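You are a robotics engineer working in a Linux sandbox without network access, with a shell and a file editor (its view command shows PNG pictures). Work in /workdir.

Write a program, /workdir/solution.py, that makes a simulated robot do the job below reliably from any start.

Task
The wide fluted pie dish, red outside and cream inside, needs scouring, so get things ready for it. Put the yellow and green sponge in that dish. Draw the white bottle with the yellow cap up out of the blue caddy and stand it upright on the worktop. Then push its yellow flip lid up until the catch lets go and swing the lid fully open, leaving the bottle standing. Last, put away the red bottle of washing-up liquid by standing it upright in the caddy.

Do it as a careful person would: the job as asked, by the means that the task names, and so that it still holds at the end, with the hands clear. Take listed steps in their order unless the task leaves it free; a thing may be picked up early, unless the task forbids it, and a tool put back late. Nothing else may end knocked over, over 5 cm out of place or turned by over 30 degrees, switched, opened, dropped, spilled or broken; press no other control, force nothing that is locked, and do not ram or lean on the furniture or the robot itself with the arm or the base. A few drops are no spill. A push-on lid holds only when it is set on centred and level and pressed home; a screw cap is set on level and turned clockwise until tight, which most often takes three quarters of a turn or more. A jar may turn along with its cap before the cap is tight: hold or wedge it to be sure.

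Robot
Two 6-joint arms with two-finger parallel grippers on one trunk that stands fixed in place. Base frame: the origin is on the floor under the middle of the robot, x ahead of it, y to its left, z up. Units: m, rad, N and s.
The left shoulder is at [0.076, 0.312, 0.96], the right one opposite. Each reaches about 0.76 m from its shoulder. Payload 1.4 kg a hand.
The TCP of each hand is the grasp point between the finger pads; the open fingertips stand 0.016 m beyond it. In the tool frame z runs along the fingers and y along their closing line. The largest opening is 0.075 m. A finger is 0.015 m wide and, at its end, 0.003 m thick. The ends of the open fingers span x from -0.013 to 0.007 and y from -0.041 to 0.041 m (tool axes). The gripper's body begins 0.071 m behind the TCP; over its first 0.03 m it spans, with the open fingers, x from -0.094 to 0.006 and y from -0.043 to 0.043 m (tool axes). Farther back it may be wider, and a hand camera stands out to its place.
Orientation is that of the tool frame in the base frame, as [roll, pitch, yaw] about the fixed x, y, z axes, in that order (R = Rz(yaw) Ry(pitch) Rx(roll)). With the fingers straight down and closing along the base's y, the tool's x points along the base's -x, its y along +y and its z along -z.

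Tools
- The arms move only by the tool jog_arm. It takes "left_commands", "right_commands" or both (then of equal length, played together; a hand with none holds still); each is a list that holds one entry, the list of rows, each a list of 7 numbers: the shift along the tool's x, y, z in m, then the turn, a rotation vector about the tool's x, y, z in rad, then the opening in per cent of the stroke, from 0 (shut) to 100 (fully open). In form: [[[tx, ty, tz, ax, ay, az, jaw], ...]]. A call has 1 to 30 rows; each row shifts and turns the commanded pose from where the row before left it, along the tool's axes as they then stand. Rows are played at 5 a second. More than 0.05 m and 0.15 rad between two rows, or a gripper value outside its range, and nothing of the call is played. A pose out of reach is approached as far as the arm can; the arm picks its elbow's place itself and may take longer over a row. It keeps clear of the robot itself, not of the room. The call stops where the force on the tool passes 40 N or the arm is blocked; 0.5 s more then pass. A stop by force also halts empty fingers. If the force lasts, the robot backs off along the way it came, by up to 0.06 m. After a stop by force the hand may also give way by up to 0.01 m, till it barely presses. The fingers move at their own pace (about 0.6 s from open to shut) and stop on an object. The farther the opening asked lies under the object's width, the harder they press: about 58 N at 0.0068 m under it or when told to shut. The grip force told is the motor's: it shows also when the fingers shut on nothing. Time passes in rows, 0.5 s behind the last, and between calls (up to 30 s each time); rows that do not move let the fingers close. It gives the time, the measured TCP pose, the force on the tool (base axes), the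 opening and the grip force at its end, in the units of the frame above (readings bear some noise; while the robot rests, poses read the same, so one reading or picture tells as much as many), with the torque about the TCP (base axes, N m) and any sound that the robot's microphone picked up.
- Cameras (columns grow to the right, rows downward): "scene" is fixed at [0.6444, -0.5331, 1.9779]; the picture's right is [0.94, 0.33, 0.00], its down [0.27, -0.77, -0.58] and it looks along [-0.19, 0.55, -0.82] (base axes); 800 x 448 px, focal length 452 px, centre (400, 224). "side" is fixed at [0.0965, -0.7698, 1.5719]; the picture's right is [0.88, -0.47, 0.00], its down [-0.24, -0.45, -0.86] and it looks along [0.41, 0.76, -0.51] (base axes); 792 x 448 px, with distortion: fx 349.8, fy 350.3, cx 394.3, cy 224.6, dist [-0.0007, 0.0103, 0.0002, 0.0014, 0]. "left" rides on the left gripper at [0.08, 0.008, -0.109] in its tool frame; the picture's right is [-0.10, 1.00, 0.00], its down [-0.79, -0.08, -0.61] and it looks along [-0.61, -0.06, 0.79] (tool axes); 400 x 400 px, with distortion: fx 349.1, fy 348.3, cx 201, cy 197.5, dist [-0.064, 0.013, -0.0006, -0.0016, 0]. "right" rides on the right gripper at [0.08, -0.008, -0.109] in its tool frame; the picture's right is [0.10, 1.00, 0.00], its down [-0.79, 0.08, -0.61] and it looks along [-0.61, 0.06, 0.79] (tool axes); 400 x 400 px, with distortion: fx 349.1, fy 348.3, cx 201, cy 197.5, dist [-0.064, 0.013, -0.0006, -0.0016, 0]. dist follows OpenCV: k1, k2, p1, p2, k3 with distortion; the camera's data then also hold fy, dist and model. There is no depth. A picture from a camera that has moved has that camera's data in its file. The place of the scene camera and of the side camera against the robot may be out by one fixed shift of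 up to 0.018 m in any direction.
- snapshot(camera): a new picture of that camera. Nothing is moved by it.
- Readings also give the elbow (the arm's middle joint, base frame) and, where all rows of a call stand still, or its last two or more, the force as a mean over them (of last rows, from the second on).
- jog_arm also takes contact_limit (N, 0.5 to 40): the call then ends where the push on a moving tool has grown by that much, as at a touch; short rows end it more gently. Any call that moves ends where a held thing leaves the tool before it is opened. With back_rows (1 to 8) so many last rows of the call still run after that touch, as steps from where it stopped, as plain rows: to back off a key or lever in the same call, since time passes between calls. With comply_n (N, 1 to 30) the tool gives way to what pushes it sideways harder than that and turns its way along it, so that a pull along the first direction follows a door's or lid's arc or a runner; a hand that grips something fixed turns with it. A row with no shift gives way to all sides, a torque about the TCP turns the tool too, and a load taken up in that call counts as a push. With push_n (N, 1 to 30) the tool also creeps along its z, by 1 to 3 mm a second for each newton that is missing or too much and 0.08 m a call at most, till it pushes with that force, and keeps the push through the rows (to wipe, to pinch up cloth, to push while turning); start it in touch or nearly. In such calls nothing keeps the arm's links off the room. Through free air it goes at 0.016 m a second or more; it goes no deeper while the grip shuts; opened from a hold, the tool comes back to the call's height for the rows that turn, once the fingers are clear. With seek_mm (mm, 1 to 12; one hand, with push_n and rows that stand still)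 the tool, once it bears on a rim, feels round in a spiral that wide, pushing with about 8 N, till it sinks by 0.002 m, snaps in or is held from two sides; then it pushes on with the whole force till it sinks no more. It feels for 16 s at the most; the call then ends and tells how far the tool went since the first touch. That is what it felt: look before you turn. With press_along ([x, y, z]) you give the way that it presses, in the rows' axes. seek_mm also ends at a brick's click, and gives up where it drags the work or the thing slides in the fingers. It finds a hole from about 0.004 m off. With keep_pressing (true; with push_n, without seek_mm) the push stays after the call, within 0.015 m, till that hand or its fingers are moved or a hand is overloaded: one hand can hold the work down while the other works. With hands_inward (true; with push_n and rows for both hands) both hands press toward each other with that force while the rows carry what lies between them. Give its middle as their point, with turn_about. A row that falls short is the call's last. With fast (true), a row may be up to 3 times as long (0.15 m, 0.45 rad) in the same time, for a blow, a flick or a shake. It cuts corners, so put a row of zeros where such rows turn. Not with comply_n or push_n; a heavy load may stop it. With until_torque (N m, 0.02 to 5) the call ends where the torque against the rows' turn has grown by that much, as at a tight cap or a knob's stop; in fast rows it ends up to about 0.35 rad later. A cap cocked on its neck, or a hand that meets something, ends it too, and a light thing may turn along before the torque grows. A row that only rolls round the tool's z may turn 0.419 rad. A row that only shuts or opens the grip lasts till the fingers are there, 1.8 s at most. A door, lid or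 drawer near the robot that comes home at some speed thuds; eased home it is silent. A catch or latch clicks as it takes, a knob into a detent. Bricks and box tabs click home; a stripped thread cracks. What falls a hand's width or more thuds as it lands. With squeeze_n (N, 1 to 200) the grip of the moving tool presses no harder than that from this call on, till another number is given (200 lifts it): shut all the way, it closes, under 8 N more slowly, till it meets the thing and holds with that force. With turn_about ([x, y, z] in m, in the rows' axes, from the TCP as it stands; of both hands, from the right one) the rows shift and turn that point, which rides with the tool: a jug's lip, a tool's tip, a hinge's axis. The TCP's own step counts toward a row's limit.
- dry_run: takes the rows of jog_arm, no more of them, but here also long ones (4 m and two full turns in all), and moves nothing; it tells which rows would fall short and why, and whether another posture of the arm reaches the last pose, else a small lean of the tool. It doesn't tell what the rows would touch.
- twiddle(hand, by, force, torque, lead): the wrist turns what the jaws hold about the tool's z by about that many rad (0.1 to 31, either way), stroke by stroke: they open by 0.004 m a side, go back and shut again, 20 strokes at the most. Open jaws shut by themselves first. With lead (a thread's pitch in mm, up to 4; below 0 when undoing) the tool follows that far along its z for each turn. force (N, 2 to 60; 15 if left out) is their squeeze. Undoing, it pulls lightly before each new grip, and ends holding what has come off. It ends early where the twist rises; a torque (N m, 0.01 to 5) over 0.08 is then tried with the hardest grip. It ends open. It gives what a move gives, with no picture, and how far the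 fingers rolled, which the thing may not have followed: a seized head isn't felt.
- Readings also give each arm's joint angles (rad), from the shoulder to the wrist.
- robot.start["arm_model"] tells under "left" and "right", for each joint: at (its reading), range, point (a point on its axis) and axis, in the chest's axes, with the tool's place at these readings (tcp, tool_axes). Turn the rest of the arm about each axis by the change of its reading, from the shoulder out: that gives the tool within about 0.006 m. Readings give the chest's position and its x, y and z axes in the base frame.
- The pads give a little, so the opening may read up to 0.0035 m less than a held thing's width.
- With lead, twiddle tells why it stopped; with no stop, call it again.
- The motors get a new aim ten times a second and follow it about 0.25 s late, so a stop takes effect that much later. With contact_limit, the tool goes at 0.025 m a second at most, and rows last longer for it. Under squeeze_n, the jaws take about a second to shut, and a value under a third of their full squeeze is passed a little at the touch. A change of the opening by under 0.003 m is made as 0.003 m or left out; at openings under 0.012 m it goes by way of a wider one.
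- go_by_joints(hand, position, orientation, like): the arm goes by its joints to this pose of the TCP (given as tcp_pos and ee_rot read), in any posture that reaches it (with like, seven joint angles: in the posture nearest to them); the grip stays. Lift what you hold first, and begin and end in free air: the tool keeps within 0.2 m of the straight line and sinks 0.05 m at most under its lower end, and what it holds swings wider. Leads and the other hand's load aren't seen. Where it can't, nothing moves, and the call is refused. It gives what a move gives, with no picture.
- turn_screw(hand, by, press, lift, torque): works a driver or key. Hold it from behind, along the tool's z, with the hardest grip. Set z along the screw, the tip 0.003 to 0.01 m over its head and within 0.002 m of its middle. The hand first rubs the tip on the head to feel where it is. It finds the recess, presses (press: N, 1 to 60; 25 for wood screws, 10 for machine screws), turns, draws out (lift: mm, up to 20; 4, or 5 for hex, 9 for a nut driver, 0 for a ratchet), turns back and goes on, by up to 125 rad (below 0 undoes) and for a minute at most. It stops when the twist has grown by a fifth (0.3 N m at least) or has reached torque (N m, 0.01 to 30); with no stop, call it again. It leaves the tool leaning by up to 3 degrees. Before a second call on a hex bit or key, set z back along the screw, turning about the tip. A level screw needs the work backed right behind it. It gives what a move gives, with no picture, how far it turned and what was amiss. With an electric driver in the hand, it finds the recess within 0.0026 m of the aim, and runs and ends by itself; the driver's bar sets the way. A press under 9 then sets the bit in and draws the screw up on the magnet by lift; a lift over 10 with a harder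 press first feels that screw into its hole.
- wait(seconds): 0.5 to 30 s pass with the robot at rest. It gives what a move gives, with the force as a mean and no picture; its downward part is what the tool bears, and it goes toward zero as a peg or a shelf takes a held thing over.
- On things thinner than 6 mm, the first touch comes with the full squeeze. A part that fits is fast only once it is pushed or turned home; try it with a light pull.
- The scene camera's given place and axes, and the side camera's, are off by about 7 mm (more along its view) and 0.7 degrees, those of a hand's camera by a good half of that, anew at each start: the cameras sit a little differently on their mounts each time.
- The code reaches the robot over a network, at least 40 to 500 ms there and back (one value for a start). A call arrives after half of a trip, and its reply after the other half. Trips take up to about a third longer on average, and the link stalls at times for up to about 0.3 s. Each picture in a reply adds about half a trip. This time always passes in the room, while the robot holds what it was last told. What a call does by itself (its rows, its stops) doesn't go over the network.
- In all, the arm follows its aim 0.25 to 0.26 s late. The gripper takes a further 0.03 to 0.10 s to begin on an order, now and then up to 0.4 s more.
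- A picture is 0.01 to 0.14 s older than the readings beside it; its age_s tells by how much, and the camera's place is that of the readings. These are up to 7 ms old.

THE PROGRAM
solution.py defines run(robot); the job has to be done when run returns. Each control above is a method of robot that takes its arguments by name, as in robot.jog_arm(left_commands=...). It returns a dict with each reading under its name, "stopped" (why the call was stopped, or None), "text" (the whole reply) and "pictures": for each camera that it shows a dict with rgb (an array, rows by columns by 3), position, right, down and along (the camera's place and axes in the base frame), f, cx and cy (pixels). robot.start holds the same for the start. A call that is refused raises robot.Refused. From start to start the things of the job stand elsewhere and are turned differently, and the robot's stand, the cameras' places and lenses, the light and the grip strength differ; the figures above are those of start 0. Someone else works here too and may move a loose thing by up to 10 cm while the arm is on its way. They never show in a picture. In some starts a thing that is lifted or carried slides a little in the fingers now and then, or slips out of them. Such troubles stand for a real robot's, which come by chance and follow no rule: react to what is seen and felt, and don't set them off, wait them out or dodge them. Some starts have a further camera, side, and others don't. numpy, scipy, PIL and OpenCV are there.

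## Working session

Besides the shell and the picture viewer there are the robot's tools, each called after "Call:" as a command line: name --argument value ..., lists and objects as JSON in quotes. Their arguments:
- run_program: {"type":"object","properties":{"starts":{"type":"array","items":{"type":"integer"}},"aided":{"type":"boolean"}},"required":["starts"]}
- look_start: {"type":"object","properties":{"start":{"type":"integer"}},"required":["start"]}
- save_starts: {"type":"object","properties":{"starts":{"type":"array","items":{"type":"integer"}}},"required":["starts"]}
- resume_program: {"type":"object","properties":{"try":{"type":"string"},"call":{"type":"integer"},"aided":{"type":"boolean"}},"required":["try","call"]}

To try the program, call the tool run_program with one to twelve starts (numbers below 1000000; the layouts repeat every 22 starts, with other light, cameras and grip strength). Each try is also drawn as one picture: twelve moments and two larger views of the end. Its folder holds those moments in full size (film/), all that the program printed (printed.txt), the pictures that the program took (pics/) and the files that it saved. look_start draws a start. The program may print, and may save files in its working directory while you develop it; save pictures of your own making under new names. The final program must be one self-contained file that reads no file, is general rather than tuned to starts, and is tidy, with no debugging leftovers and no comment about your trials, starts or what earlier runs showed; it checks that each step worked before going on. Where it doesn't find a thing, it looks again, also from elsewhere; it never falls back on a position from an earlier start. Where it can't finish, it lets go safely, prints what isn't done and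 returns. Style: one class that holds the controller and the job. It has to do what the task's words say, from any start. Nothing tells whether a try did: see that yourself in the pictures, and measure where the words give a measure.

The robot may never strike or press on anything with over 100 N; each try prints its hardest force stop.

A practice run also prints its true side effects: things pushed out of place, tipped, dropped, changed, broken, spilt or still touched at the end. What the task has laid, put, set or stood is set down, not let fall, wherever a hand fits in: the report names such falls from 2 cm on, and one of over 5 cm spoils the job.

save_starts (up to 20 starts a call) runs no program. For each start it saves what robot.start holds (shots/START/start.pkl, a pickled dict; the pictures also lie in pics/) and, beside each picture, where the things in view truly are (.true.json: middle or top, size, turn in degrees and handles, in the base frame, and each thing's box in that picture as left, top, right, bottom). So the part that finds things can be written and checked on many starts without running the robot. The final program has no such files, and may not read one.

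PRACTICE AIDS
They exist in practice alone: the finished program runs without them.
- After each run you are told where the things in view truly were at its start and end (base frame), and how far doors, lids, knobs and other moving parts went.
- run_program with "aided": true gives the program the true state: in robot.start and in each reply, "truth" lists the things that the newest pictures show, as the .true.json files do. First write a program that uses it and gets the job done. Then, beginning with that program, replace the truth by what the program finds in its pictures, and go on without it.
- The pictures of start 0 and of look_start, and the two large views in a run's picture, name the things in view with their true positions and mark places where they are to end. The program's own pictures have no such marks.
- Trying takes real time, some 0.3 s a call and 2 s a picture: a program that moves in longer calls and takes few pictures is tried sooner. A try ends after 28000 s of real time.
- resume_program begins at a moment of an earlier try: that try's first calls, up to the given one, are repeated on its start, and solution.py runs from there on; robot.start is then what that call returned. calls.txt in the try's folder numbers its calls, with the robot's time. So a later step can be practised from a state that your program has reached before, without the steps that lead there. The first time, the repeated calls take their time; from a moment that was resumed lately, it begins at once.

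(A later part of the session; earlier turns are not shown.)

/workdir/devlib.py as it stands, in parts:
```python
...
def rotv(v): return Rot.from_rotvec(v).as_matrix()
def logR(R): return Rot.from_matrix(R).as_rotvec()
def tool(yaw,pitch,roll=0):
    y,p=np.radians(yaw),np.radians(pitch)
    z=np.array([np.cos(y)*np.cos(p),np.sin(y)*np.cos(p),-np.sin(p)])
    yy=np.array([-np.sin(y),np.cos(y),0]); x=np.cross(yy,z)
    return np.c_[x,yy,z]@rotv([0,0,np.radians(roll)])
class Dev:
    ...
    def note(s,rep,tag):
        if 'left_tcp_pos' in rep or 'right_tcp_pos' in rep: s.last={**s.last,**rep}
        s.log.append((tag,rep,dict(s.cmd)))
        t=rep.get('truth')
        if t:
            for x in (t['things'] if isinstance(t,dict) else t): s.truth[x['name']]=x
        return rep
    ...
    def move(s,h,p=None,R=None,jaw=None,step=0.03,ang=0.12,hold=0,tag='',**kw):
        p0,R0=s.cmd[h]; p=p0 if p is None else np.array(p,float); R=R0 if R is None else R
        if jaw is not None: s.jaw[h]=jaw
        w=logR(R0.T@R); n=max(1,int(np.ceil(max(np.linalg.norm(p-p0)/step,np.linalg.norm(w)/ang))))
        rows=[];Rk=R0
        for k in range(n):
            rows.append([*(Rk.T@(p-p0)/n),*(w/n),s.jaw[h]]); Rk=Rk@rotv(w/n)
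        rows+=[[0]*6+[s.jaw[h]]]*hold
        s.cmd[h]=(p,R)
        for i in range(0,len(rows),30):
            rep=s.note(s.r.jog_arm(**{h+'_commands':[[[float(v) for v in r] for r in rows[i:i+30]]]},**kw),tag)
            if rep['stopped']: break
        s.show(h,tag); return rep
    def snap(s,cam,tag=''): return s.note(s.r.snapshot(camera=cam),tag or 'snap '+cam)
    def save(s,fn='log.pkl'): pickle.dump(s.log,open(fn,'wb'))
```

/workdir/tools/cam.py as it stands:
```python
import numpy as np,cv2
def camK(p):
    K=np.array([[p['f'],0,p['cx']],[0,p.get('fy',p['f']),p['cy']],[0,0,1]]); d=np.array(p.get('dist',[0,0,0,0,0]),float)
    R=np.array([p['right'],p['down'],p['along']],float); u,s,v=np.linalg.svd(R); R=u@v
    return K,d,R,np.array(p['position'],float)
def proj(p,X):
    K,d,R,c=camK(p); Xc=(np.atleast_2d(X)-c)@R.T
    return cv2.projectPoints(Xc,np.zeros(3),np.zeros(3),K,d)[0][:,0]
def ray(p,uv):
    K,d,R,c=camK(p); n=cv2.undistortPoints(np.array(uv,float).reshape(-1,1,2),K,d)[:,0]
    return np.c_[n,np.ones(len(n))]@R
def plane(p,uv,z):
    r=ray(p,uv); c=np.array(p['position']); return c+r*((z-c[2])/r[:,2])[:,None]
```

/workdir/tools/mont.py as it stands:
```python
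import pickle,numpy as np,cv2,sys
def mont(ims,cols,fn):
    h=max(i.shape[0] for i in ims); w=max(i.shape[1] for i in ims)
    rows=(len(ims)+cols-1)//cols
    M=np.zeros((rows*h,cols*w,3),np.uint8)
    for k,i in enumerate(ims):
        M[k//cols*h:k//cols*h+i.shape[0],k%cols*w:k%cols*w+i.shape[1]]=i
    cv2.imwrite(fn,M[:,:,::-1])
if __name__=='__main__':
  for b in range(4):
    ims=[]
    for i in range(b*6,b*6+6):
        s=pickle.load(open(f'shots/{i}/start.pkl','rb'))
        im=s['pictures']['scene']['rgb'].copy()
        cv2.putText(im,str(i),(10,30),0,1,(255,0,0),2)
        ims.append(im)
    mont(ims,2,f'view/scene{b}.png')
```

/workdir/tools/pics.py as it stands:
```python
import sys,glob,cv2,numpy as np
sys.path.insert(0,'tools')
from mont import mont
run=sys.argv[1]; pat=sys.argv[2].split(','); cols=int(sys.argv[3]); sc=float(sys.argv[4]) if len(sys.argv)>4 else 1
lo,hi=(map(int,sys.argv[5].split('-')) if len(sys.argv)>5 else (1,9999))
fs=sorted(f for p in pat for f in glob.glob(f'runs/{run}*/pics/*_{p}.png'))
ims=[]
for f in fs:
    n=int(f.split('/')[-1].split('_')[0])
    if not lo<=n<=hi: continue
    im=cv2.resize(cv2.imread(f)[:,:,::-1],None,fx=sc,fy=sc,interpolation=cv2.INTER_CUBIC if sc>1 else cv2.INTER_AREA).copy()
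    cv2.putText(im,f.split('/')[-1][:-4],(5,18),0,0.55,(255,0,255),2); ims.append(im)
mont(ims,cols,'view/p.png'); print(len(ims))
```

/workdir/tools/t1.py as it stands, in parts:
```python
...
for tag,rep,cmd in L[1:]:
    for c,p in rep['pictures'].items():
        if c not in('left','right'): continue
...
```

View /workdir/view/p.png

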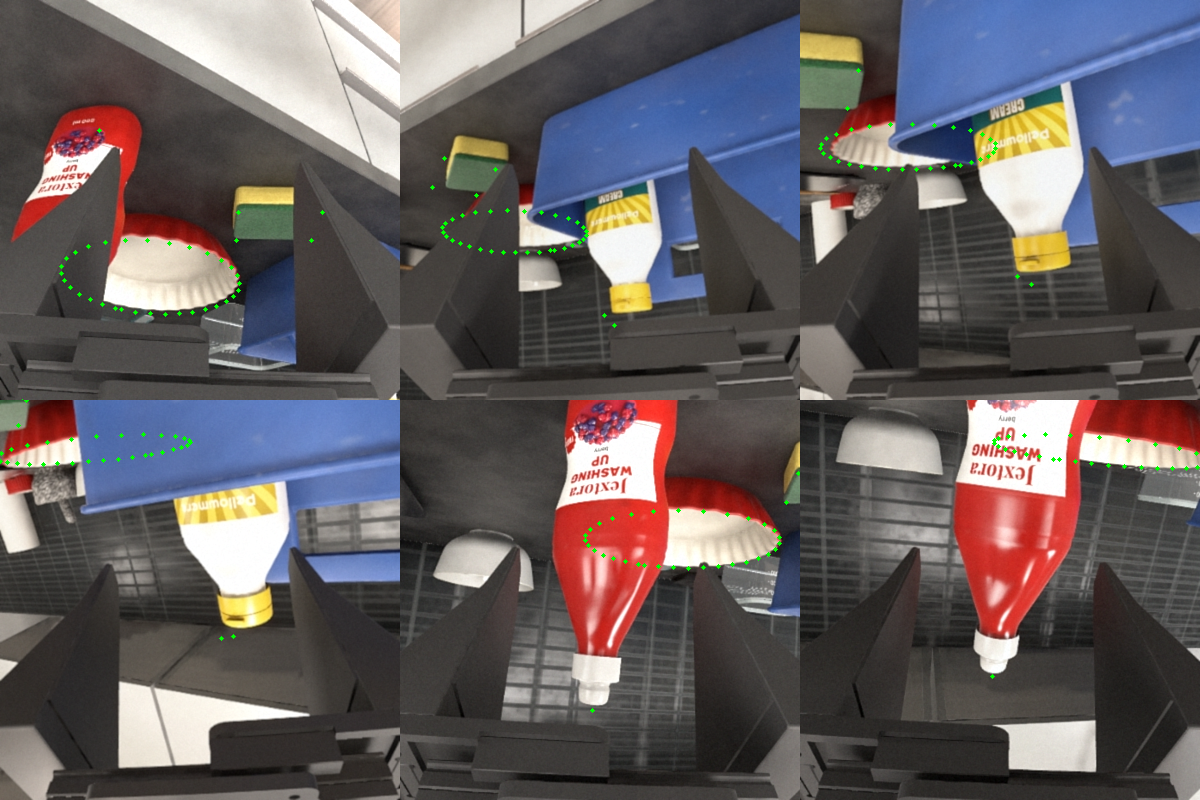

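```bash
cd /workdir; cat >> devlib.py <<'E'

BASE={'left':np.array([0.06,0.3,0.96]),'right':np.array([0.06,-0.3,0.96])}
LF=np.hypot(0.245,0.06); AF=np.arctan2(0.06,0.245)
def ik(h,p,R):
    "returns q (heading,q2,q3,q4,q5,q6), margin (rad), elbow, j4, W"
    z,x=R[:,2],R[:,0]; W=p-0.166*z-0.044*x; v=W-BASE[h]
    a=np.arctan2(v[1],v[0]); er=np.array([np.cos(a),np.sin(a),0]); n=np.array([-np.sin(a),np.cos(a),0])
    q5=np.arcsin(np.clip(z@n,-1,1)); p4=np.arctan2(-z[2],z@er)
    d=np.cos(p4)*er-np.sin(p4)*np.array([0,0,1.]); x0=np.cross(n,d); y0=np.cross(z,x0)
    q6=np.arctan2(x@y0,x@x0)
    J=W-0.074*d; r=(J-BASE[h])@er-0.02; zz=J[2]-0.96; D=np.hypot(r,zz)
    c=(D*D+0.264**2-LF**2)/(2*D*0.264); c2=(0.264**2+LF**2-D*D)/(2*0.264*LF)
    if abs(c)>1 or abs(c2)>1: return None,-1
    q2=np.arctan2(r,zz)-np.arccos(c); q3=np.pi-np.arccos(c2)+AF; q4=p4-q2-q3+np.pi/2
    q=np.array([a,q2,q3,q4,q5,q6])
    m=min(q2+1.536,2.06-q2,q3-AF,3.05-q3,1.536-abs(q4),1.536-abs(q5),2.06-abs(q6))
    return q,m
def pathok(h,a,b):
    w=logR(a[1].T@b[1])
    return min(ik(h,a[0]+t*(np.array(b[0])-a[0]),a[1]@rotv(w*t))[1] for t in np.linspace(0,1,21)[1:])
E
python3 - <<'E'
import re
s=open('/workdir/devlib.py').read()
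s=s.replace("        if jaw is not None: s.jaw[h]=jaw\n","        if jaw is not None: s.jaw[h]=jaw\n        m=pathok(h,(p0,R0),(p,R))\n        if m<0: raise RuntimeError(f'unreachable {tag} {h} {p} {m}')\n")
s=s.replace("            if rep['stopped']: break\n","            for k in rep:\n                if 'reach' in k or 'sound' in k or 'hear' in k or 'short' in k: print('   !!',k,rep[k])\n            if rep['stopped']: break\n")
open('/workdir/devlib.py','w').write(s)
import sys; sys.path.insert(0,'/workdir')
from devlib import *
L=pickle.load(open('/workdir/runs/003_start0/log.pkl','rb'))
for i in (1,12,14,18,20,24,26):
    rep=L[i][1]
    for h in('left','right'):
        q,m=ik(h,np.array(rep[h+'_tcp_pos']),Rot.from_euler('xyz',rep[h+'_ee_rot']).as_matrix())
        print(h,q,round(m,3),rep[h+'_joint angles'])
E
cat > solution.py <<'E'
import sys,os
sys.path.insert(0,'/workdir')
from devlib import *
def run(robot):
    d=Dev(robot)
    try:
        d.move('right',[0.27,-0.36,1.0],tool(0,80),tag='up')
        d.move('right',[0.30,-0.30,1.25],tool(10,45),tag='up')
        d.move('left',[0.28,0.40,1.1],tool(0,70),tag='up')
        d.move('left',[0.33,0.30,1.25],tool(0,30),tag='up')
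        # right camera looks at left hand
        d.move('left',[0.48,0.16,1.33],tool(0,0),tag='show')
        d.move('right',[0.36,-0.14,1.33],tool(75,25),tag='look'); d.snap('right'); d.snap('side'); d.snap('scene')
        d.move('right',[0.40,-0.08,1.30],tool(80,20),tag='look'); d.snap('right')
        d.move('left',jaw=0,hold=4); d.snap('right'); d.snap('left')
        d.move('left',None,tool(0,0,90),jaw=100); d.snap('right'); d.snap('left')
        d.move('left',jaw=50,hold=4); d.snap('left')
        d.move('left',jaw=0,hold=4); d.snap('right')
        d.move('left',None,tool(0,0,0),jaw=100)
        d.move('right',[0.33,-0.25,1.25],tool(30,35),tag='back')
        # close-ups of the cap
        d.move('left',[0.40,0.21,1.2],tool(-30,30),tag='cap')
        d.move('left',[0.44,0.186,1.135],tool(-30,36),tag='cap'); d.snap('left')
        d.move('left',[0.475,0.166,1.135],tool(-30,36),tag='cap'); d.snap('left')
        d.move('left',[0.475,0.166,1.125],tool(-30,15),tag='cap'); d.snap('left')
        d.move('left',[0.46,0.15,1.135],tool(0,30),tag='cap'); d.snap('left')
        d.move('left',[0.44,0.2,1.19],tool(-30,30),tag='cap')
        d.move('left',[0.485,0.20,1.15],tool(-70,25),tag='cap'); d.snap('left')
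        for k in range(8): d.move('left',d.cmd['left'][0]+[0,0,0.001],tag='creep')
        for k in range(8): d.move('left',d.cmd['left'][0]+[0,0,-0.001],tag='creep')
        for k in range(5): d.move('left',d.cmd['left'][0]+[-0.001,0,0],tag='creep')
        d.move('right',[0.36,-0.27,1.2],tool(10,36),tag='red')
        d.move('right',[0.42,-0.256,1.125],tool(10,36),tag='red'); d.snap('right')
        d.move('right',[0.36,-0.31,1.06],tool(35,36),tag='red'); d.snap('right')
    finally:
        d.save()
E
```

```text
left [0.6304 0.0254 1.5848 1.5308 0.0077 0.6248] 0.005 [-0.63, 0.024, 0.0, 1.585, 1.531, 1.578, -0.627]
right [-0.2688  0.1274  2.0799  0.93   -0.0077 -0.2794] 0.606 [-0.269, 0.127, 0.0, 2.079, 0.932, 1.58, -0.279]
left [0.6304 0.0254 1.5848 1.5308 0.0077 0.6248] 0.005 [-0.63, 0.024, 0.0, 1.585, 1.531, 1.578, -0.627]
right [ 0.301  -0.0294  1.4164  1.4992  0.0381 -0.1312] 0.037 [0.3, -0.031, 0.0, 1.417, 1.499, 1.532, -0.131]
left [-0.2365 -0.3224  1.6231  1.3363 -0.0605  0.0989] 0.2 [0.236, -0.323, 0.0, 1.623, 1.337, 1.51, -0.099]
right [ 0.3003 -0.0306  1.4173  1.4979  0.0405 -0.1318] 0.038 [0.3, -0.031, 0.0, 1.417, 1.499, 1.531, -0.131]
left [-0.2814 -0.2128  1.7358  0.8318 -0.1026  0.1023] 0.704 [0.281, -0.215, 0.0, 1.737, 0.833, 1.468, -0.101]
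right [ 0.3002 -0.0301  1.4164  1.4983  0.0405 -0.1319] 0.038 [0.3, -0.031, 0.0, 1.415, 1.499, 1.531, -0.131]
left [-0.254  -0.5362  2.3334  0.1278 -0.1722  0.0726] 0.717 [0.255, -0.538, 0.0, 2.334, 0.129, 1.398, -0.073]
right [ 0.3006 -0.0299  1.4163  1.4983  0.0404 -0.1315] 0.038 [0.3, -0.03, 0.0, 1.415, 1.499, 1.531, -0.131]
left [-0.2517 -0.5385  2.3362  0.1294 -0.1753  0.0731] 0.714 [0.251, -0.539, 0.0, 2.337, 0.131, 1.398, -0.073]
right [ 0.0689 -0.3234  1.8263  0.861   0.07   -0.0816] 0.675 [0.068, -0.323, 0.0, 1.826, 0.862, 1.499, -0.082]
left [-0.2518 -0.5389  2.3368  0.1292 -0.1752  0.0731] 0.713 [0.253, -0.539, 0.0, 2.337, 0.131, 1.398, -0.073]
right [ 0.0349 -0.6823  2.4282  0.1806  0.1279 -0.0575] 0.622 [0.035, -0.684, 0.0, 2.429, 0.18, 1.445, -0.058]
```

Call:
run_program --starts '[0]' --aided true

```text
start 0: the program crashed; ended at 1 s after 1 calls; force stops 0; side effects: none; picture: runs/004_start0/film.png
truly, at the start (base frame, m): sponge middle [0.463, -0.034, 0.939]; pie dish middle [0.662, -0.099, 0.945], turned -92.0 degrees; cream cleaner middle [0.502, 0.15, 1.03], turned -90.0 degrees; main worktop top [0.74, -0.16, 0.923], turned -90.0 degrees; cream cleaner flip lid middle [0.502, 0.15, 1.137], turned to -0.0 degrees (shut 0.0, open 150.0); washing-up liquid middle [0.459, -0.249, 1.035], turned -48.0 degrees; carry caddy middle [0.561, 0.24, 1.028], turned -90.0 degrees; grey-blue bowl middle [0.511, -0.55, 0.965], turned -90.0 degrees; kitchen scale tare button middle [0.65, -0.595, 0.942], slid to -0.0 (shut 0.0, open 0.002)
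truly, at the end (base frame, m): sponge middle [0.463, -0.034, 0.939]; pie dish middle [0.662, -0.099, 0.945], turned -92.0 degrees; cream cleaner middle [0.502, 0.15, 1.03], turned -90.0 degrees; main worktop top [0.74, -0.16, 0.923], turned -90.0 degrees; cream cleaner flip lid middle [0.502, 0.15, 1.137], turned to -0.0 degrees (shut 0.0, open 150.0); washing-up liquid middle [0.459, -0.249, 1.035], turned -48.0 degrees; carry caddy middle [0.561, 0.24, 1.028], turned -90.0 degrees; grey-blue bowl middle [0.511, -0.55, 0.965], turned -90.0 degrees; kitchen scale tare button middle [0.65, -0.595, 0.942], slid to -0.0 (shut 0.0, open 0.002)
truly, parts that move: cream cleaner flip lid turns from 0 (shut) to 150 (open) degrees: -0 at the start, -0 to -0 on the way, -0 at the end; kitchen scale tare button slides from 0 (shut) to 2 (open) mm: -0 at the start, -0 to -0 on the way, -0 at the end
[1] up t=1.4 right p=[ 0.27   -0.3617  0.9945] err_mm=[ 0.  -1.7 -5.5] deg=[-0.3  0.5  0.2] F=[1.0, -0.3, -3.5] M=[-0.07, -0.06, 0.08] gap=0.0751 g=0.1 stop=None
Traceback (most recent call last):
  File "solution.py", line 8, in run
    d.move('right',[0.30,-0.30,1.25],tool(10,45),tag='up')
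    ~~~~~~^^^^^^^^^^^^^^^^^^^^^^^^^^^^^^^^^^^^^^^^^^^^^^^^
  File "/workdir/devlib.py", line 32, in move
    if m<0: raise RuntimeError(f'unreachable {tag} {h} {p} {m}')
            ^^^^^^^^^^^^^^^^^^^^^^^^^^^^^^^^^^^^^^^^^^^^^^^^^^^^
RuntimeError: unreachable up right [ 0.3  -0.3   1.25] -0.16310799769793327
```

```bash
cd /workdir; cat > tools/mock.py <<'E'
import sys,pickle,runpy,numpy as np,io,contextlib,os
sys.path.insert(0,'/workdir')
import devlib
class Mock:
    Refused=Exception
    def __init__(s,n): s.start=pickle.load(open(f'/workdir/shots/{n}/start.pkl','rb'))
    def __getattr__(s,k): return lambda **kw:{'stopped':None}
devlib.Dev.save=lambda s,fn=0:None
devlib.Dev.show=lambda s,h,tag='':None
runpy.run_path('/workdir/solution.py')['run'](Mock(int(sys.argv[1]))); print('ok')
E
sed -i 's/\[0.30,-0.30,1.25\],tool(10,45)/[0.32,-0.30,1.22],tool(10,35)/; s/\[0.33,-0.25,1.25\],tool(30,35)/[0.35,-0.23,1.25],tool(30,30)/; s/\[0.36,-0.14,1.33\],tool(75,25)/[0.36,-0.12,1.29],tool(65,20)/; s/\[0.40,-0.08,1.30\],tool(80,20)/[0.42,-0.06,1.28],tool(75,15)/; s/\[0.48,0.16,1.33\],tool(0,0)/[0.48,0.16,1.34],tool(0,0)/' solution.py; python3 tools/mock.py 0 2>&1 | tail -2
```

```text
            ^^^^^^^^^^^^^^^^^^^^^^^^^^^^^^^^^^^^^^^^^^^^^^^^^^^^
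RuntimeError: unreachable up left [0.28 0.4  1.1 ] -0.0030036929134620305
```

```bash
cd /workdir; sed -i "s/d.move('left',\[0.28,0.40,1.1\],tool(0,70),tag='up')/d.move('left',[0.28,0.44,1.05],tool(0,70),tag='up')/" solution.py; python3 tools/mock.py 0 2>&1 | tail -1
```

```text
ok
```

Call:
run_program --starts '[0]' --aided true

```text
start 0: the program ran to its end; ended at 63 s after 61 calls; force stops 0; side effects: none; picture: runs/005_start0/film.png
truly, at the start (base frame, m): sponge middle [0.463, -0.034, 0.939]; pie dish middle [0.662, -0.099, 0.945], turned -92.0 degrees; cream cleaner middle [0.502, 0.15, 1.03], turned -90.0 degrees; main worktop top [0.74, -0.16, 0.923], turned -90.0 degrees; cream cleaner flip lid middle [0.502, 0.15, 1.137], turned to -0.0 degrees (shut 0.0, open 150.0); washing-up liquid middle [0.459, -0.249, 1.035], turned -48.0 degrees; carry caddy middle [0.561, 0.24, 1.028], turned -90.0 degrees; grey-blue bowl middle [0.511, -0.55, 0.965], turned -90.0 degrees; kitchen scale tare button middle [0.65, -0.595, 0.942], slid to -0.0 (shut 0.0, open 0.002)
truly, at the end (base frame, m): sponge middle [0.463, -0.034, 0.939]; pie dish middle [0.662, -0.099, 0.945], turned -92.0 degrees; cream cleaner middle [0.502, 0.15, 1.03], turned -90.0 degrees; main worktop top [0.74, -0.16, 0.923], turned -90.0 degrees; cream cleaner flip lid middle [0.502, 0.15, 1.137], turned to -0.0 degrees (shut 0.0, open 150.0); washing-up liquid middle [0.459, -0.249, 1.035], turned -48.0 degrees; carry caddy middle [0.561, 0.24, 1.028], turned -90.0 degrees; grey-blue bowl middle [0.511, -0.55, 0.965], turned -90.0 degrees; clear clip box middle [0.821, 0.2, 0.969], turned -90.0 degrees; kitchen scale tare button middle [0.65, -0.595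, 0.942], slid to -0.0 (shut 0.0, open 0.002)
truly, parts that move: cream cleaner flip lid turns from 0 (shut) to 150 (open) degrees: -0 at the start, -0 to -0 on the way, -0 at the end; kitchen scale tare button slides from 0 (shut) to 2 (open) mm: -0 at the start, -0 to -0 on the way, -0 at the end; cutlery drawer slides from 0 (shut) to 420 (open) mm: 0 at the start, 0 to 0 on the way, 0 at the end
36 0.1982 1.1581] err_mm=[-1.4 -1.8  1.1] deg=[ 0.3 -0.2  0. ] F=[-1.0, -1.5, -0.2] M=[0.07, 0.03, 0.02] gap=0.0748 g=0.1 stop=None
[45] creep t=49.7 left p=[0.4837 0.1983 1.1573] err_mm=[-1.3 -1.7  1.3] deg=[ 0.3 -0.1  0.1] F=[0.7, -0.1, 1.9] M=[0.04, 0.04, 0.06] gap=0.0748 g=0.0 stop=None
[46] creep t=50.5 left p=[0.4837 0.1983 1.1572] err_mm=[-1.3 -1.7  2.2] deg=[ 0.3 -0.1  0.1] F=[1.6, 0.5, 2.1] M=[0.02, 0.01, 0.0] gap=0.0748 g=0.0 stop=None
[47] creep t=51.3 left p=[0.4838 0.1984 1.1547] err_mm=[-1.2 -1.6  0.7] deg=[ 0.3  0.2 -0. ] F=[1.4, 0.9, 2.2] M=[0.06, 0.06, 0.04] gap=0.0748 g=0.1 stop=None
[48] creep t=52.1 left p=[0.4845 0.1983 1.1498] err_mm=[-0.5 -1.7 -3.2] deg=[0.3 0.7 0. ] F=[3.2, 0.6, 2.7] M=[0.05, 0.06, 0.02] gap=0.0748 g=0.0 stop=None
[49] creep t=52.9 left p=[0.4855 0.1983 1.1476] err_mm=[ 0.5 -1.7 -4.4] deg=[ 0.2  0.7 -0. ] F=[4.7, 1.6, 3.3] M=[0.0, 0.06, 0.02] gap=0.0748 g=0.1 stop=None
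[50] creep t=53.7 left p=[0.4852 0.1985 1.147 ] err_mm=[ 0.2 -1.5 -4. ] deg=[0.2 0.8 0.1] F=[4.8, 1.8, 3.5] M=[0.04, 0.03, 0.04] gap=0.0748 g=0.2 stop=None
[51] creep t=54.5 left p=[0.4854 0.1987 1.1458] err_mm=[ 0.4 -1.3 -4.2] deg=[0.3 1.  0.1] F=[5.0, 0.7, 3.7] M=[0.04, 0.07, 0.04] gap=0.0748 g=0.1 stop=None
[52] creep t=55.3 left p=[0.4846 0.1985 1.1451] err_mm=[ 0.6 -1.5 -4.9] deg=[0.2 1.1 0. ] F=[4.2, 1.1, 2.9] M=[0.05, 0.03, 0.04] gap=0.0748 g=0.0 stop=None
[53] creep t=56.1 left p=[0.4836 0.1987 1.1444] err_mm=[ 0.6 -1.3 -5.6] deg=[0.2 1.1 0.1] F=[5.0, 1.8, 2.7] M=[0.06, 0.08, 0.04] gap=0.0748 g=0.0 stop=None
[54] creep t=57.0 left p=[0.4837 0.1987 1.1444] err_mm=[ 1.7 -1.3 -5.6] deg=[0.2 1.1 0.1] F=[4.7, 0.6, 3.1] M=[0.08, 0.08, 0.03] gap=0.0748 g=0.0 stop=None
[55] creep t=57.8 left p=[0.4826 0.1986 1.1449] err_mm=[ 1.6 -1.4 -5.1] deg=[0.2 1.1 0.1] F=[5.9, 2.2, 4.2] M=[0.06, 0.08, 0.04] gap=0.0748 g=0.1 stop=None
[56] creep t=58.6 left p=[0.4819 0.1986 1.1451] err_mm=[ 1.9 -1.4 -4.9] deg=[0.2 1.1 0. ] F=[5.3, 1.3, 3.9] M=[0.05, 0.08, 0.06] gap=0.0748 g=0.1 stop=None
[57] red t=60.0 right p=[ 0.3593 -0.271   1.1997] err_mm=[-0.7 -1.  -0.3] deg=[0.1 0.4 0.3] F=[2.2, 0.8, 4.8] M=[-0.01, 0.01, -0.03] gap=0.0751 g=0.1 stop=None
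[58] red t=61.6 right p=[ 0.42   -0.2579  1.1256] err_mm=[ 0.  -1.9  0.6] deg=[ 0.1 -0.1  0.2] F=[1.5, -1.7, 3.5] M=[0.0, 0.11, 0.09] gap=0.0751 g=0.1 stop=None
[60] red t=63.1 right p=[ 0.3626 -0.3104  1.0623] err_mm=[ 2.6 -0.4  2.3] deg=[-0.3 -0.7 -0.5] F=[0.3, 1.8, 1.8] M=[-0.04, -0.04, -0.09] gap=0.0751 g=0.2 stop=None
```

```bash
cd /workdir; cut -c1-170 runs/005*/printed.txt | head -24;  python3 tools/pics.py 005 left,right 4
```

```text
[1] up t=1.4 right p=[ 0.27   -0.3617  0.9945] err_mm=[ 0.  -1.7 -5.5] deg=[-0.3  0.5  0.2] F=[1.0, -0.3, -3.5] M=[-0.07, -0.06, 0.08] gap=0.0751 g=0.1 stop=None
[2] up t=3.6 right p=[ 0.3192 -0.3019  1.2133] err_mm=[-0.8 -1.9 -6.7] deg=[-0.1  1.  -0.4] F=[-2.1, -2.3, -6.2] M=[0.02, -0.04, 0.0] gap=0.0751 g=0.1 stop=None
[3] up t=4.8 left p=[0.2805 0.4425 1.0504] err_mm=[0.5 2.5 0.4] deg=[ 0.4  0.4 -0.1] F=[0.9, 3.2, 2.0] M=[0.03, 0.07, -0.02] gap=0.0751 g=0.0 stop=None
[4] up t=7.2 left p=[0.3288 0.3015 1.2479] err_mm=[-1.2  1.5 -2.1] deg=[0.  0.6 0.1] F=[-1.4, 3.3, -6.9] M=[0.04, -0.04, -0.09] gap=0.0751 g=0.0 stop=None
[5] show t=9.4 left p=[0.4797 0.1607 1.3363] err_mm=[-0.3  0.7 -3.7] deg=[-0.1  0.6 -0.2] F=[0.6, 1.8, -0.4] M=[-0.01, 0.13, 0.0] gap=0.0751 g=0.0 stop=None
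[6] look t=11.8 right p=[ 0.3618 -0.1216  1.2894] err_mm=[ 1.8 -1.6 -0.6] deg=[-0.2 -0.1 -0.8] F=[-3.4, -0.4, -7.9] M=[-0.01, -0.07, -0.02] gap=0.0751 g=0.0 stop=None
[10] look t=13.5 right p=[ 0.4186 -0.0632  1.279 ] err_mm=[-1.4 -3.2 -1. ] deg=[-0.4  0.4 -0.7] F=[-6.6, -1.7, -7.0] M=[-0.08, 0.01, -0.06] gap=0.0751 g=0.1 stop=None
[12]  t=15.9 left p=[0.4795 0.1604 1.3368] err_mm=[-0.5  0.4 -3.2] deg=[ 0.1  0.5 -0.2] F=[-0.5, 0.8, -0.3] M=[-0.02, 0.07, -0.01] gap=0.0 g=44.8 stop=None
[15]  t=19.6 left p=[0.4833 0.1585 1.3375] err_mm=[ 3.3 -1.5 -2.5] deg=[ 0.1  0.5 -0.1] F=[2.7, -2.1, 3.9] M=[0.0, 0.1, -0.03] gap=0.0751 g=0.1 stop=None
[18]  t=21.8 left p=[0.4829 0.1584 1.3373] err_mm=[ 2.9 -1.6 -2.7] deg=[ 0.3  0.5 -0.1] F=[2.2, -1.2, 2.7] M=[0.0, 0.02, -0.01] gap=0.0381 g=0.0 stop=None
[20]  t=23.8 left p=[0.4828 0.1582 1.3375] err_mm=[ 2.8 -1.8 -2.5] deg=[ 0.2  0.4 -0.1] F=[2.6, -0.5, 3.5] M=[0.0, 0.07, -0.02] gap=0.0 g=44.9 stop=None
[22]  t=27.4 left p=[0.483  0.1558 1.3375] err_mm=[ 3.  -4.2 -2.5] deg=[0.4 0.1 0.2] F=[0.7, -1.2, -0.2] M=[0.05, -0.05, 0.04] gap=0.0748 g=0.1 stop=None
[23] back t=29.4 right p=[ 0.3534 -0.2298  1.2513] err_mm=[3.4 0.2 1.3] deg=[-0.2 -0.8  0.6] F=[3.2, 0.2, 5.9] M=[-0.03, -0.12, 0.03] gap=0.0751 g=0.1 stop=None
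[24] cap t=31.6 left p=[0.4023 0.2078 1.2025] err_mm=[ 2.3 -2.2  2.5] deg=[-0.3 -0.5  0.3] F=[3.2, -1.4, 4.4] M=[-0.01, -0.01, 0.07] gap=0.0748 g=0.1 stop=None
[25] cap t=32.8 left p=[0.4393 0.1864 1.1381] err_mm=[-0.7  0.4  3.1] deg=[ 0.  -0.4 -0.2] F=[1.4, 0.9, 2.5] M=[0.06, 0.1, -0.05] gap=0.0748 g=0.1 stop=None
[27] cap t=34.0 left p=[0.4721 0.1671 1.1329] err_mm=[-2.9  1.1 -2.1] deg=[ 0.2  0.2 -0.2] F=[-4.8, 2.0, -5.3] M=[0.01, 0.03, -0.06] gap=0.0748 g=0.0 stop=None
[29] cap t=35.8 left p=[0.476  0.1637 1.1228] err_mm=[ 1.  -2.3 -2.2] deg=[ 0.4  0.4 -0.2] F=[5.5, -1.0, 3.9] M=[0.0, 0.14, 0.03] gap=0.0748 g=0.0 stop=None
[31] cap t=37.5 left p=[0.4586 0.15   1.1344] err_mm=[-1.4  0.  -0.6] deg=[ 0.  -0.5 -0.2] F=[-4.3, 4.1, -4.8] M=[-0.02, -0.05, -0.07] gap=0.0748 g=0.0 stop=None
[33] cap t=39.3 left p=[0.4403 0.1978 1.1915] err_mm=[ 0.3 -2.2  1.5] deg=[-0.1 -0.4  0. ] F=[-4.8, -1.2, -6.7] M=[0.01, -0.11, 0.1] gap=0.0748 g=0.1 stop=None
[34] cap t=41.2 left p=[0.483  0.1977 1.1501] err_mm=[-2.  -2.3  0.1] deg=[0.2 0.2 0.1] F=[-2.0, -2.8, -2.1] M=[0.09, 0.03, 0.1] gap=0.0748 g=0.1 stop=None
[36] creep t=42.3 left p=[0.4835 0.1979 1.1516] err_mm=[-1.5 -2.1  0.6] deg=[0.3 0.  0. ] F=[-4.3, -2.4, -3.9] M=[0.04, 0.02, 0.03] gap=0.0748 g=0.1 stop=None
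[37] creep t=43.1 left p=[0.4846 0.1982 1.1533] err_mm=[-0.4 -1.8  1.3] deg=[ 0.3 -0.2  0.1] F=[2.8, -0.5, 1.2] M=[0.05, 0.03, 0.07] gap=0.0748 g=0.0 stop=None
[38] creep t=44.0 left p=[0.4837 0.198  1.153 ] err_mm=[-1.3 -2.   0. ] deg=[0.3 0.1 0. ] F=[-3.9, -1.8, -2.9] M=[0.07, -0.01, 0.03] gap=0.0748 g=0.1 stop=None
[39] creep t=44.8 left p=[0.4839 0.1981 1.1538] err_mm=[-1.1 -1.9 -0.2] deg=[ 0.2 -0.1  0.1] F=[-4.8, -2.6, -2.6] M=[0.03, -0.01, -0.02] gap=0.0748 g=0.0 stop=None
15
```

View /workdir/view/p.png

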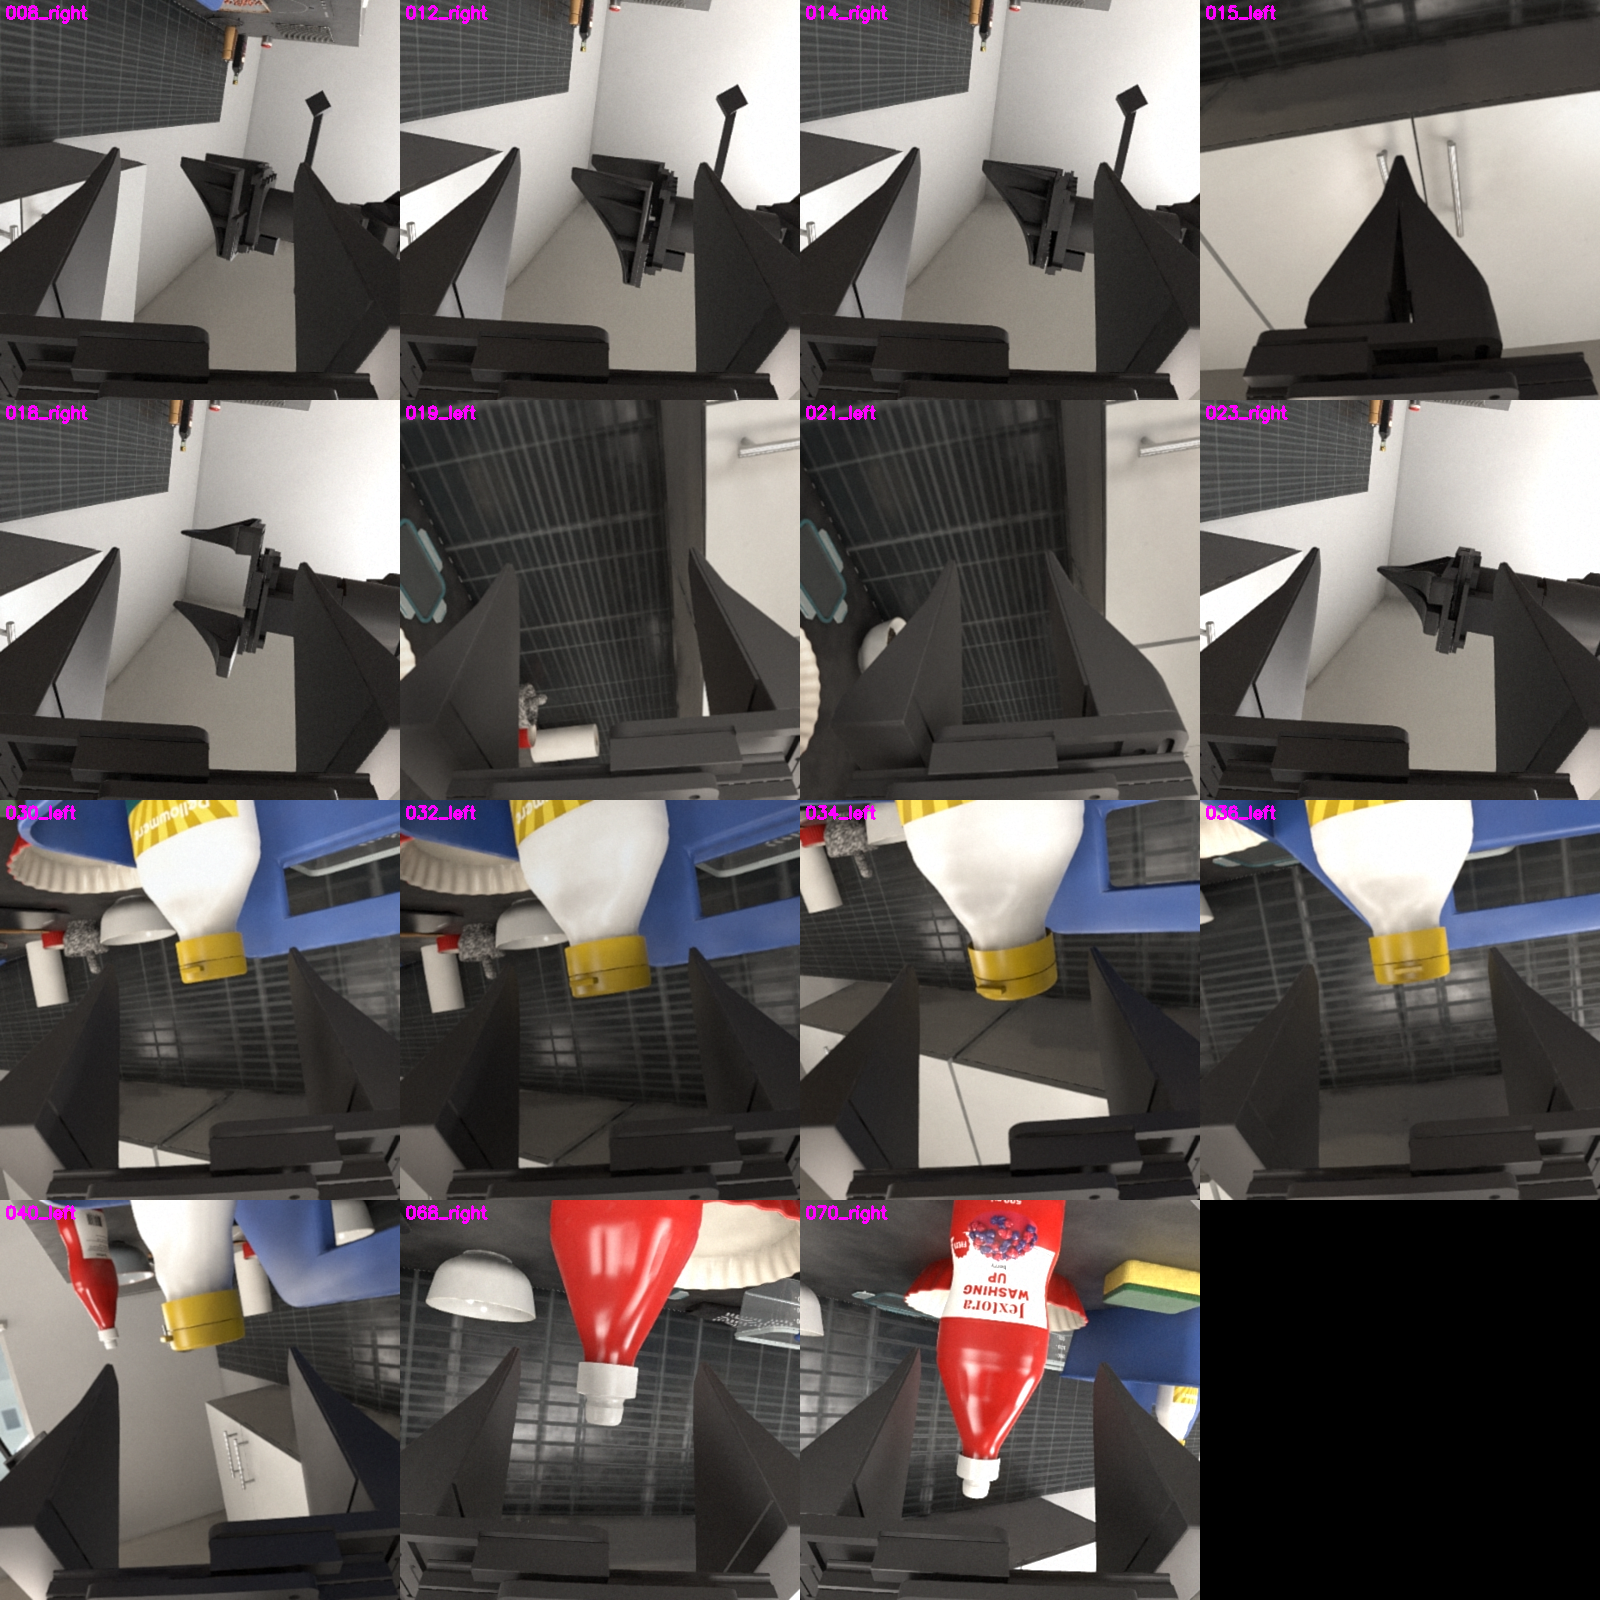

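```bash
cd /workdir; cat > tools/t2.py <<'E'
import sys,pickle,json; sys.path.insert(0,'tools'); sys.path.insert(0,'.')
from cam import *; from mont import mont; from devlib import *
L=pickle.load(open('runs/005_start0/log.pkl','rb'))
def pose(i,h):
    while h+'_tcp_pos' not in L[i][1]: i-=1
    r=L[i][1]; return np.array(r[h+'_tcp_pos']),Rot.from_euler('xyz',r[h+'_ee_rot']).as_matrix()
ims=[]
# rectify gripper onto its tool xz plane (y=0, closed) and yz plane
def rect(i,axes,lo,hi,tip,sc=2500):
    p=L[i][1]['pictures']['right']; t,R=pose(i,'left')
    a,b=np.meshgrid(np.arange(lo[0],hi[0],1/sc),np.arange(lo[1],hi[1],1/sc))
    X=np.zeros(a.shape+(3,)); X[...,axes[0]]=a; X[...,axes[1]]=b
    uv=proj(p,t+X.reshape(-1,3)@R.T).reshape(a.shape+(2,))
    uv+=np.array(tip)-proj(p,t+R@[0,0,0.016])[0]
    im=cv2.remap(p['rgb'],uv[...,0].astype('f4'),uv[...,1].astype('f4'),cv2.INTER_CUBIC)
    im=(255*(im/255.)**0.55).astype(np.uint8)
    for v in np.arange(-0.3,0.3,0.02):
        x=int((v-lo[0])*sc); y=int((v-lo[1])*sc)
        cv2.line(im,(x,0),(x,2000),(255,0,0) if abs(v)<1e-6 else (0,160,255),1); cv2.line(im,(0,y),(2000,y),(255,0,0) if abs(v)<1e-6 else (0,160,255),1)
        cv2.putText(im,'%d'%round(v*1e3),(x+2,12),0,0.4,(255,0,0)); cv2.putText(im,'%d'%round(v*1e3),(2,y-2),0,0.4,(255,0,0))
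    return im
ims=[rect(13,(2,0),(-0.2,-0.12),(0.04,0.12),(183,163)),rect(21,(2,1),(-0.2,-0.12),(0.04,0.12),(178,168))]
def crop(i,c,cx,cy,r=60,sc=5): return cv2.resize(L[i][1]['pictures'][c]['rgb'][cy-r:cy+r,cx-r:cx+r],None,fx=sc,fy=sc,interpolation=cv2.INTER_CUBIC)[::-1,::-1]
ims+=[crop(28,'left',208,160),crop(35,'left',203,115)]
mont(ims,2,'view/p.png')
E
python3 tools/t2.py
```

```text
(no output)
```

View /workdir/view/p.png

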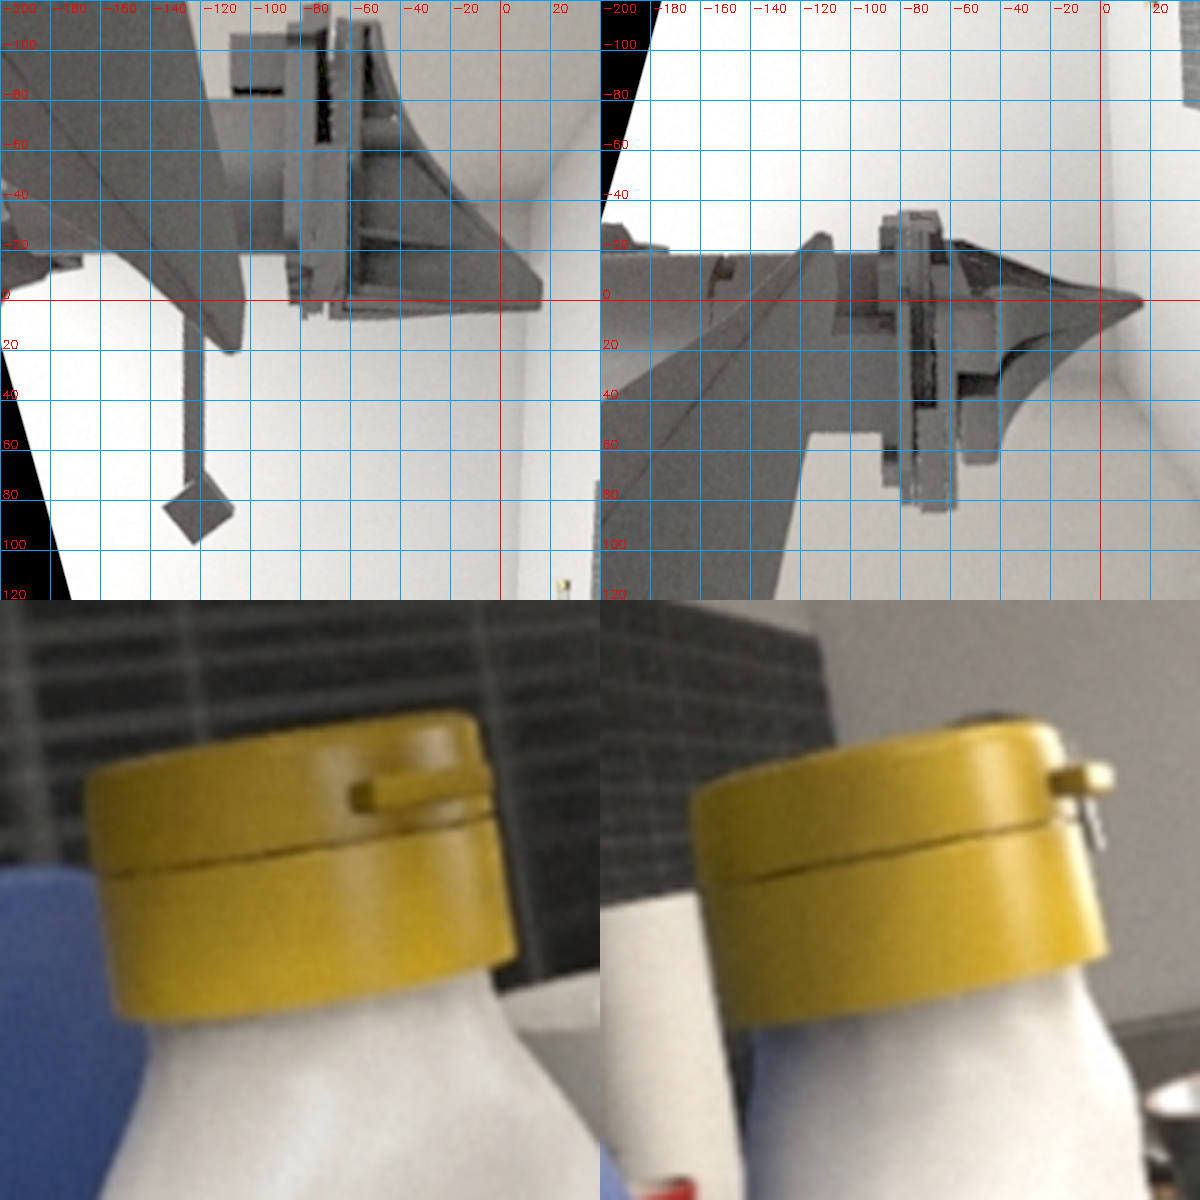

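```bash
cd /workdir; cat > tools/t3.py <<'E'
import sys,pickle,json; sys.path.insert(0,'tools'); sys.path.insert(0,'.')
from cam import *; from mont import mont; from devlib import *
L5=pickle.load(open('runs/005_start0/log.pkl','rb')); L3=pickle.load(open('runs/003_start0/log.pkl','rb'))
def rect(p,c,ztop,uvtop,sc=3000,w=0.06,z0=-0.01,z1=0.24,e=None):
    c=np.array(c); v=c-p['position']; v[2]=0; v/=np.linalg.norm(v)
    e=np.array([v[1],-v[0],0]) if e is None else np.array(e,float)
    a,b=np.meshgrid(np.arange(-w,w,1/sc),np.arange(z1,z0,-1/sc))
    X=c+a[...,None]*e+b[...,None]*np.array([0,0,1.])
    uv=proj(p,X.reshape(-1,3)).reshape(a.shape+(2,))
    if uvtop is not None: uv+=np.array(uvtop)-proj(p,c+[0,0,ztop])[0]
    im=cv2.remap(p['rgb'],uv[...,0].astype('f4'),uv[...,1].astype('f4'),cv2.INTER_CUBIC)
    o=im.copy(); st=0.01 if sc>2000 else 0.02
    for v in np.arange(-0.3,0.3,st):
        x=int((v+w)*sc); y=int((z1-v)*sc)
        cv2.line(o,(x,0),(x,2000),(0,255,0) if abs(v)<1e-6 else (0,200,255),1); cv2.line(o,(0,y),(2000,y),(0,200,255),1)
    im=(im*0.6+o*0.4).astype(np.uint8)
    for v in np.arange(-0.3,0.3,st*2):
        x=int((v+w)*sc); y=int((z1-v)*sc)
        cv2.putText(im,'%d'%round(v*1e3),(x+2,12),0,0.4,(255,0,255)); cv2.putText(im,'%d'%round(v*1e3),(2,y-2),0,0.4,(255,0,255))
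    print('view heading',np.degrees(np.arctan2(e[0],-e[1])))
    return im
P=lambda L,i,c:L[i][1]['pictures'][c]
ims=[rect(P(L5,61,'right'),[0.459,-0.249,0.923],0.225,(177,296)),rect(P(L3,25,'right'),[0.459,-0.249,0.923],0.225,(194,303)),
 rect(P(L3,19,'left'),[0.502,0.15,0.927],0.214,(243,267)),rect(P(L5,32,'left'),[0.502,0.15,0.927],0.214,(212,178))]
mont(ims,4,'view/p.png')
E
python3 tools/t3.py
```

```text
view heading 35.460290777141054
view heading 13.575596322098754
view heading -23.962488974578182
view heading -2.381925154114389
```

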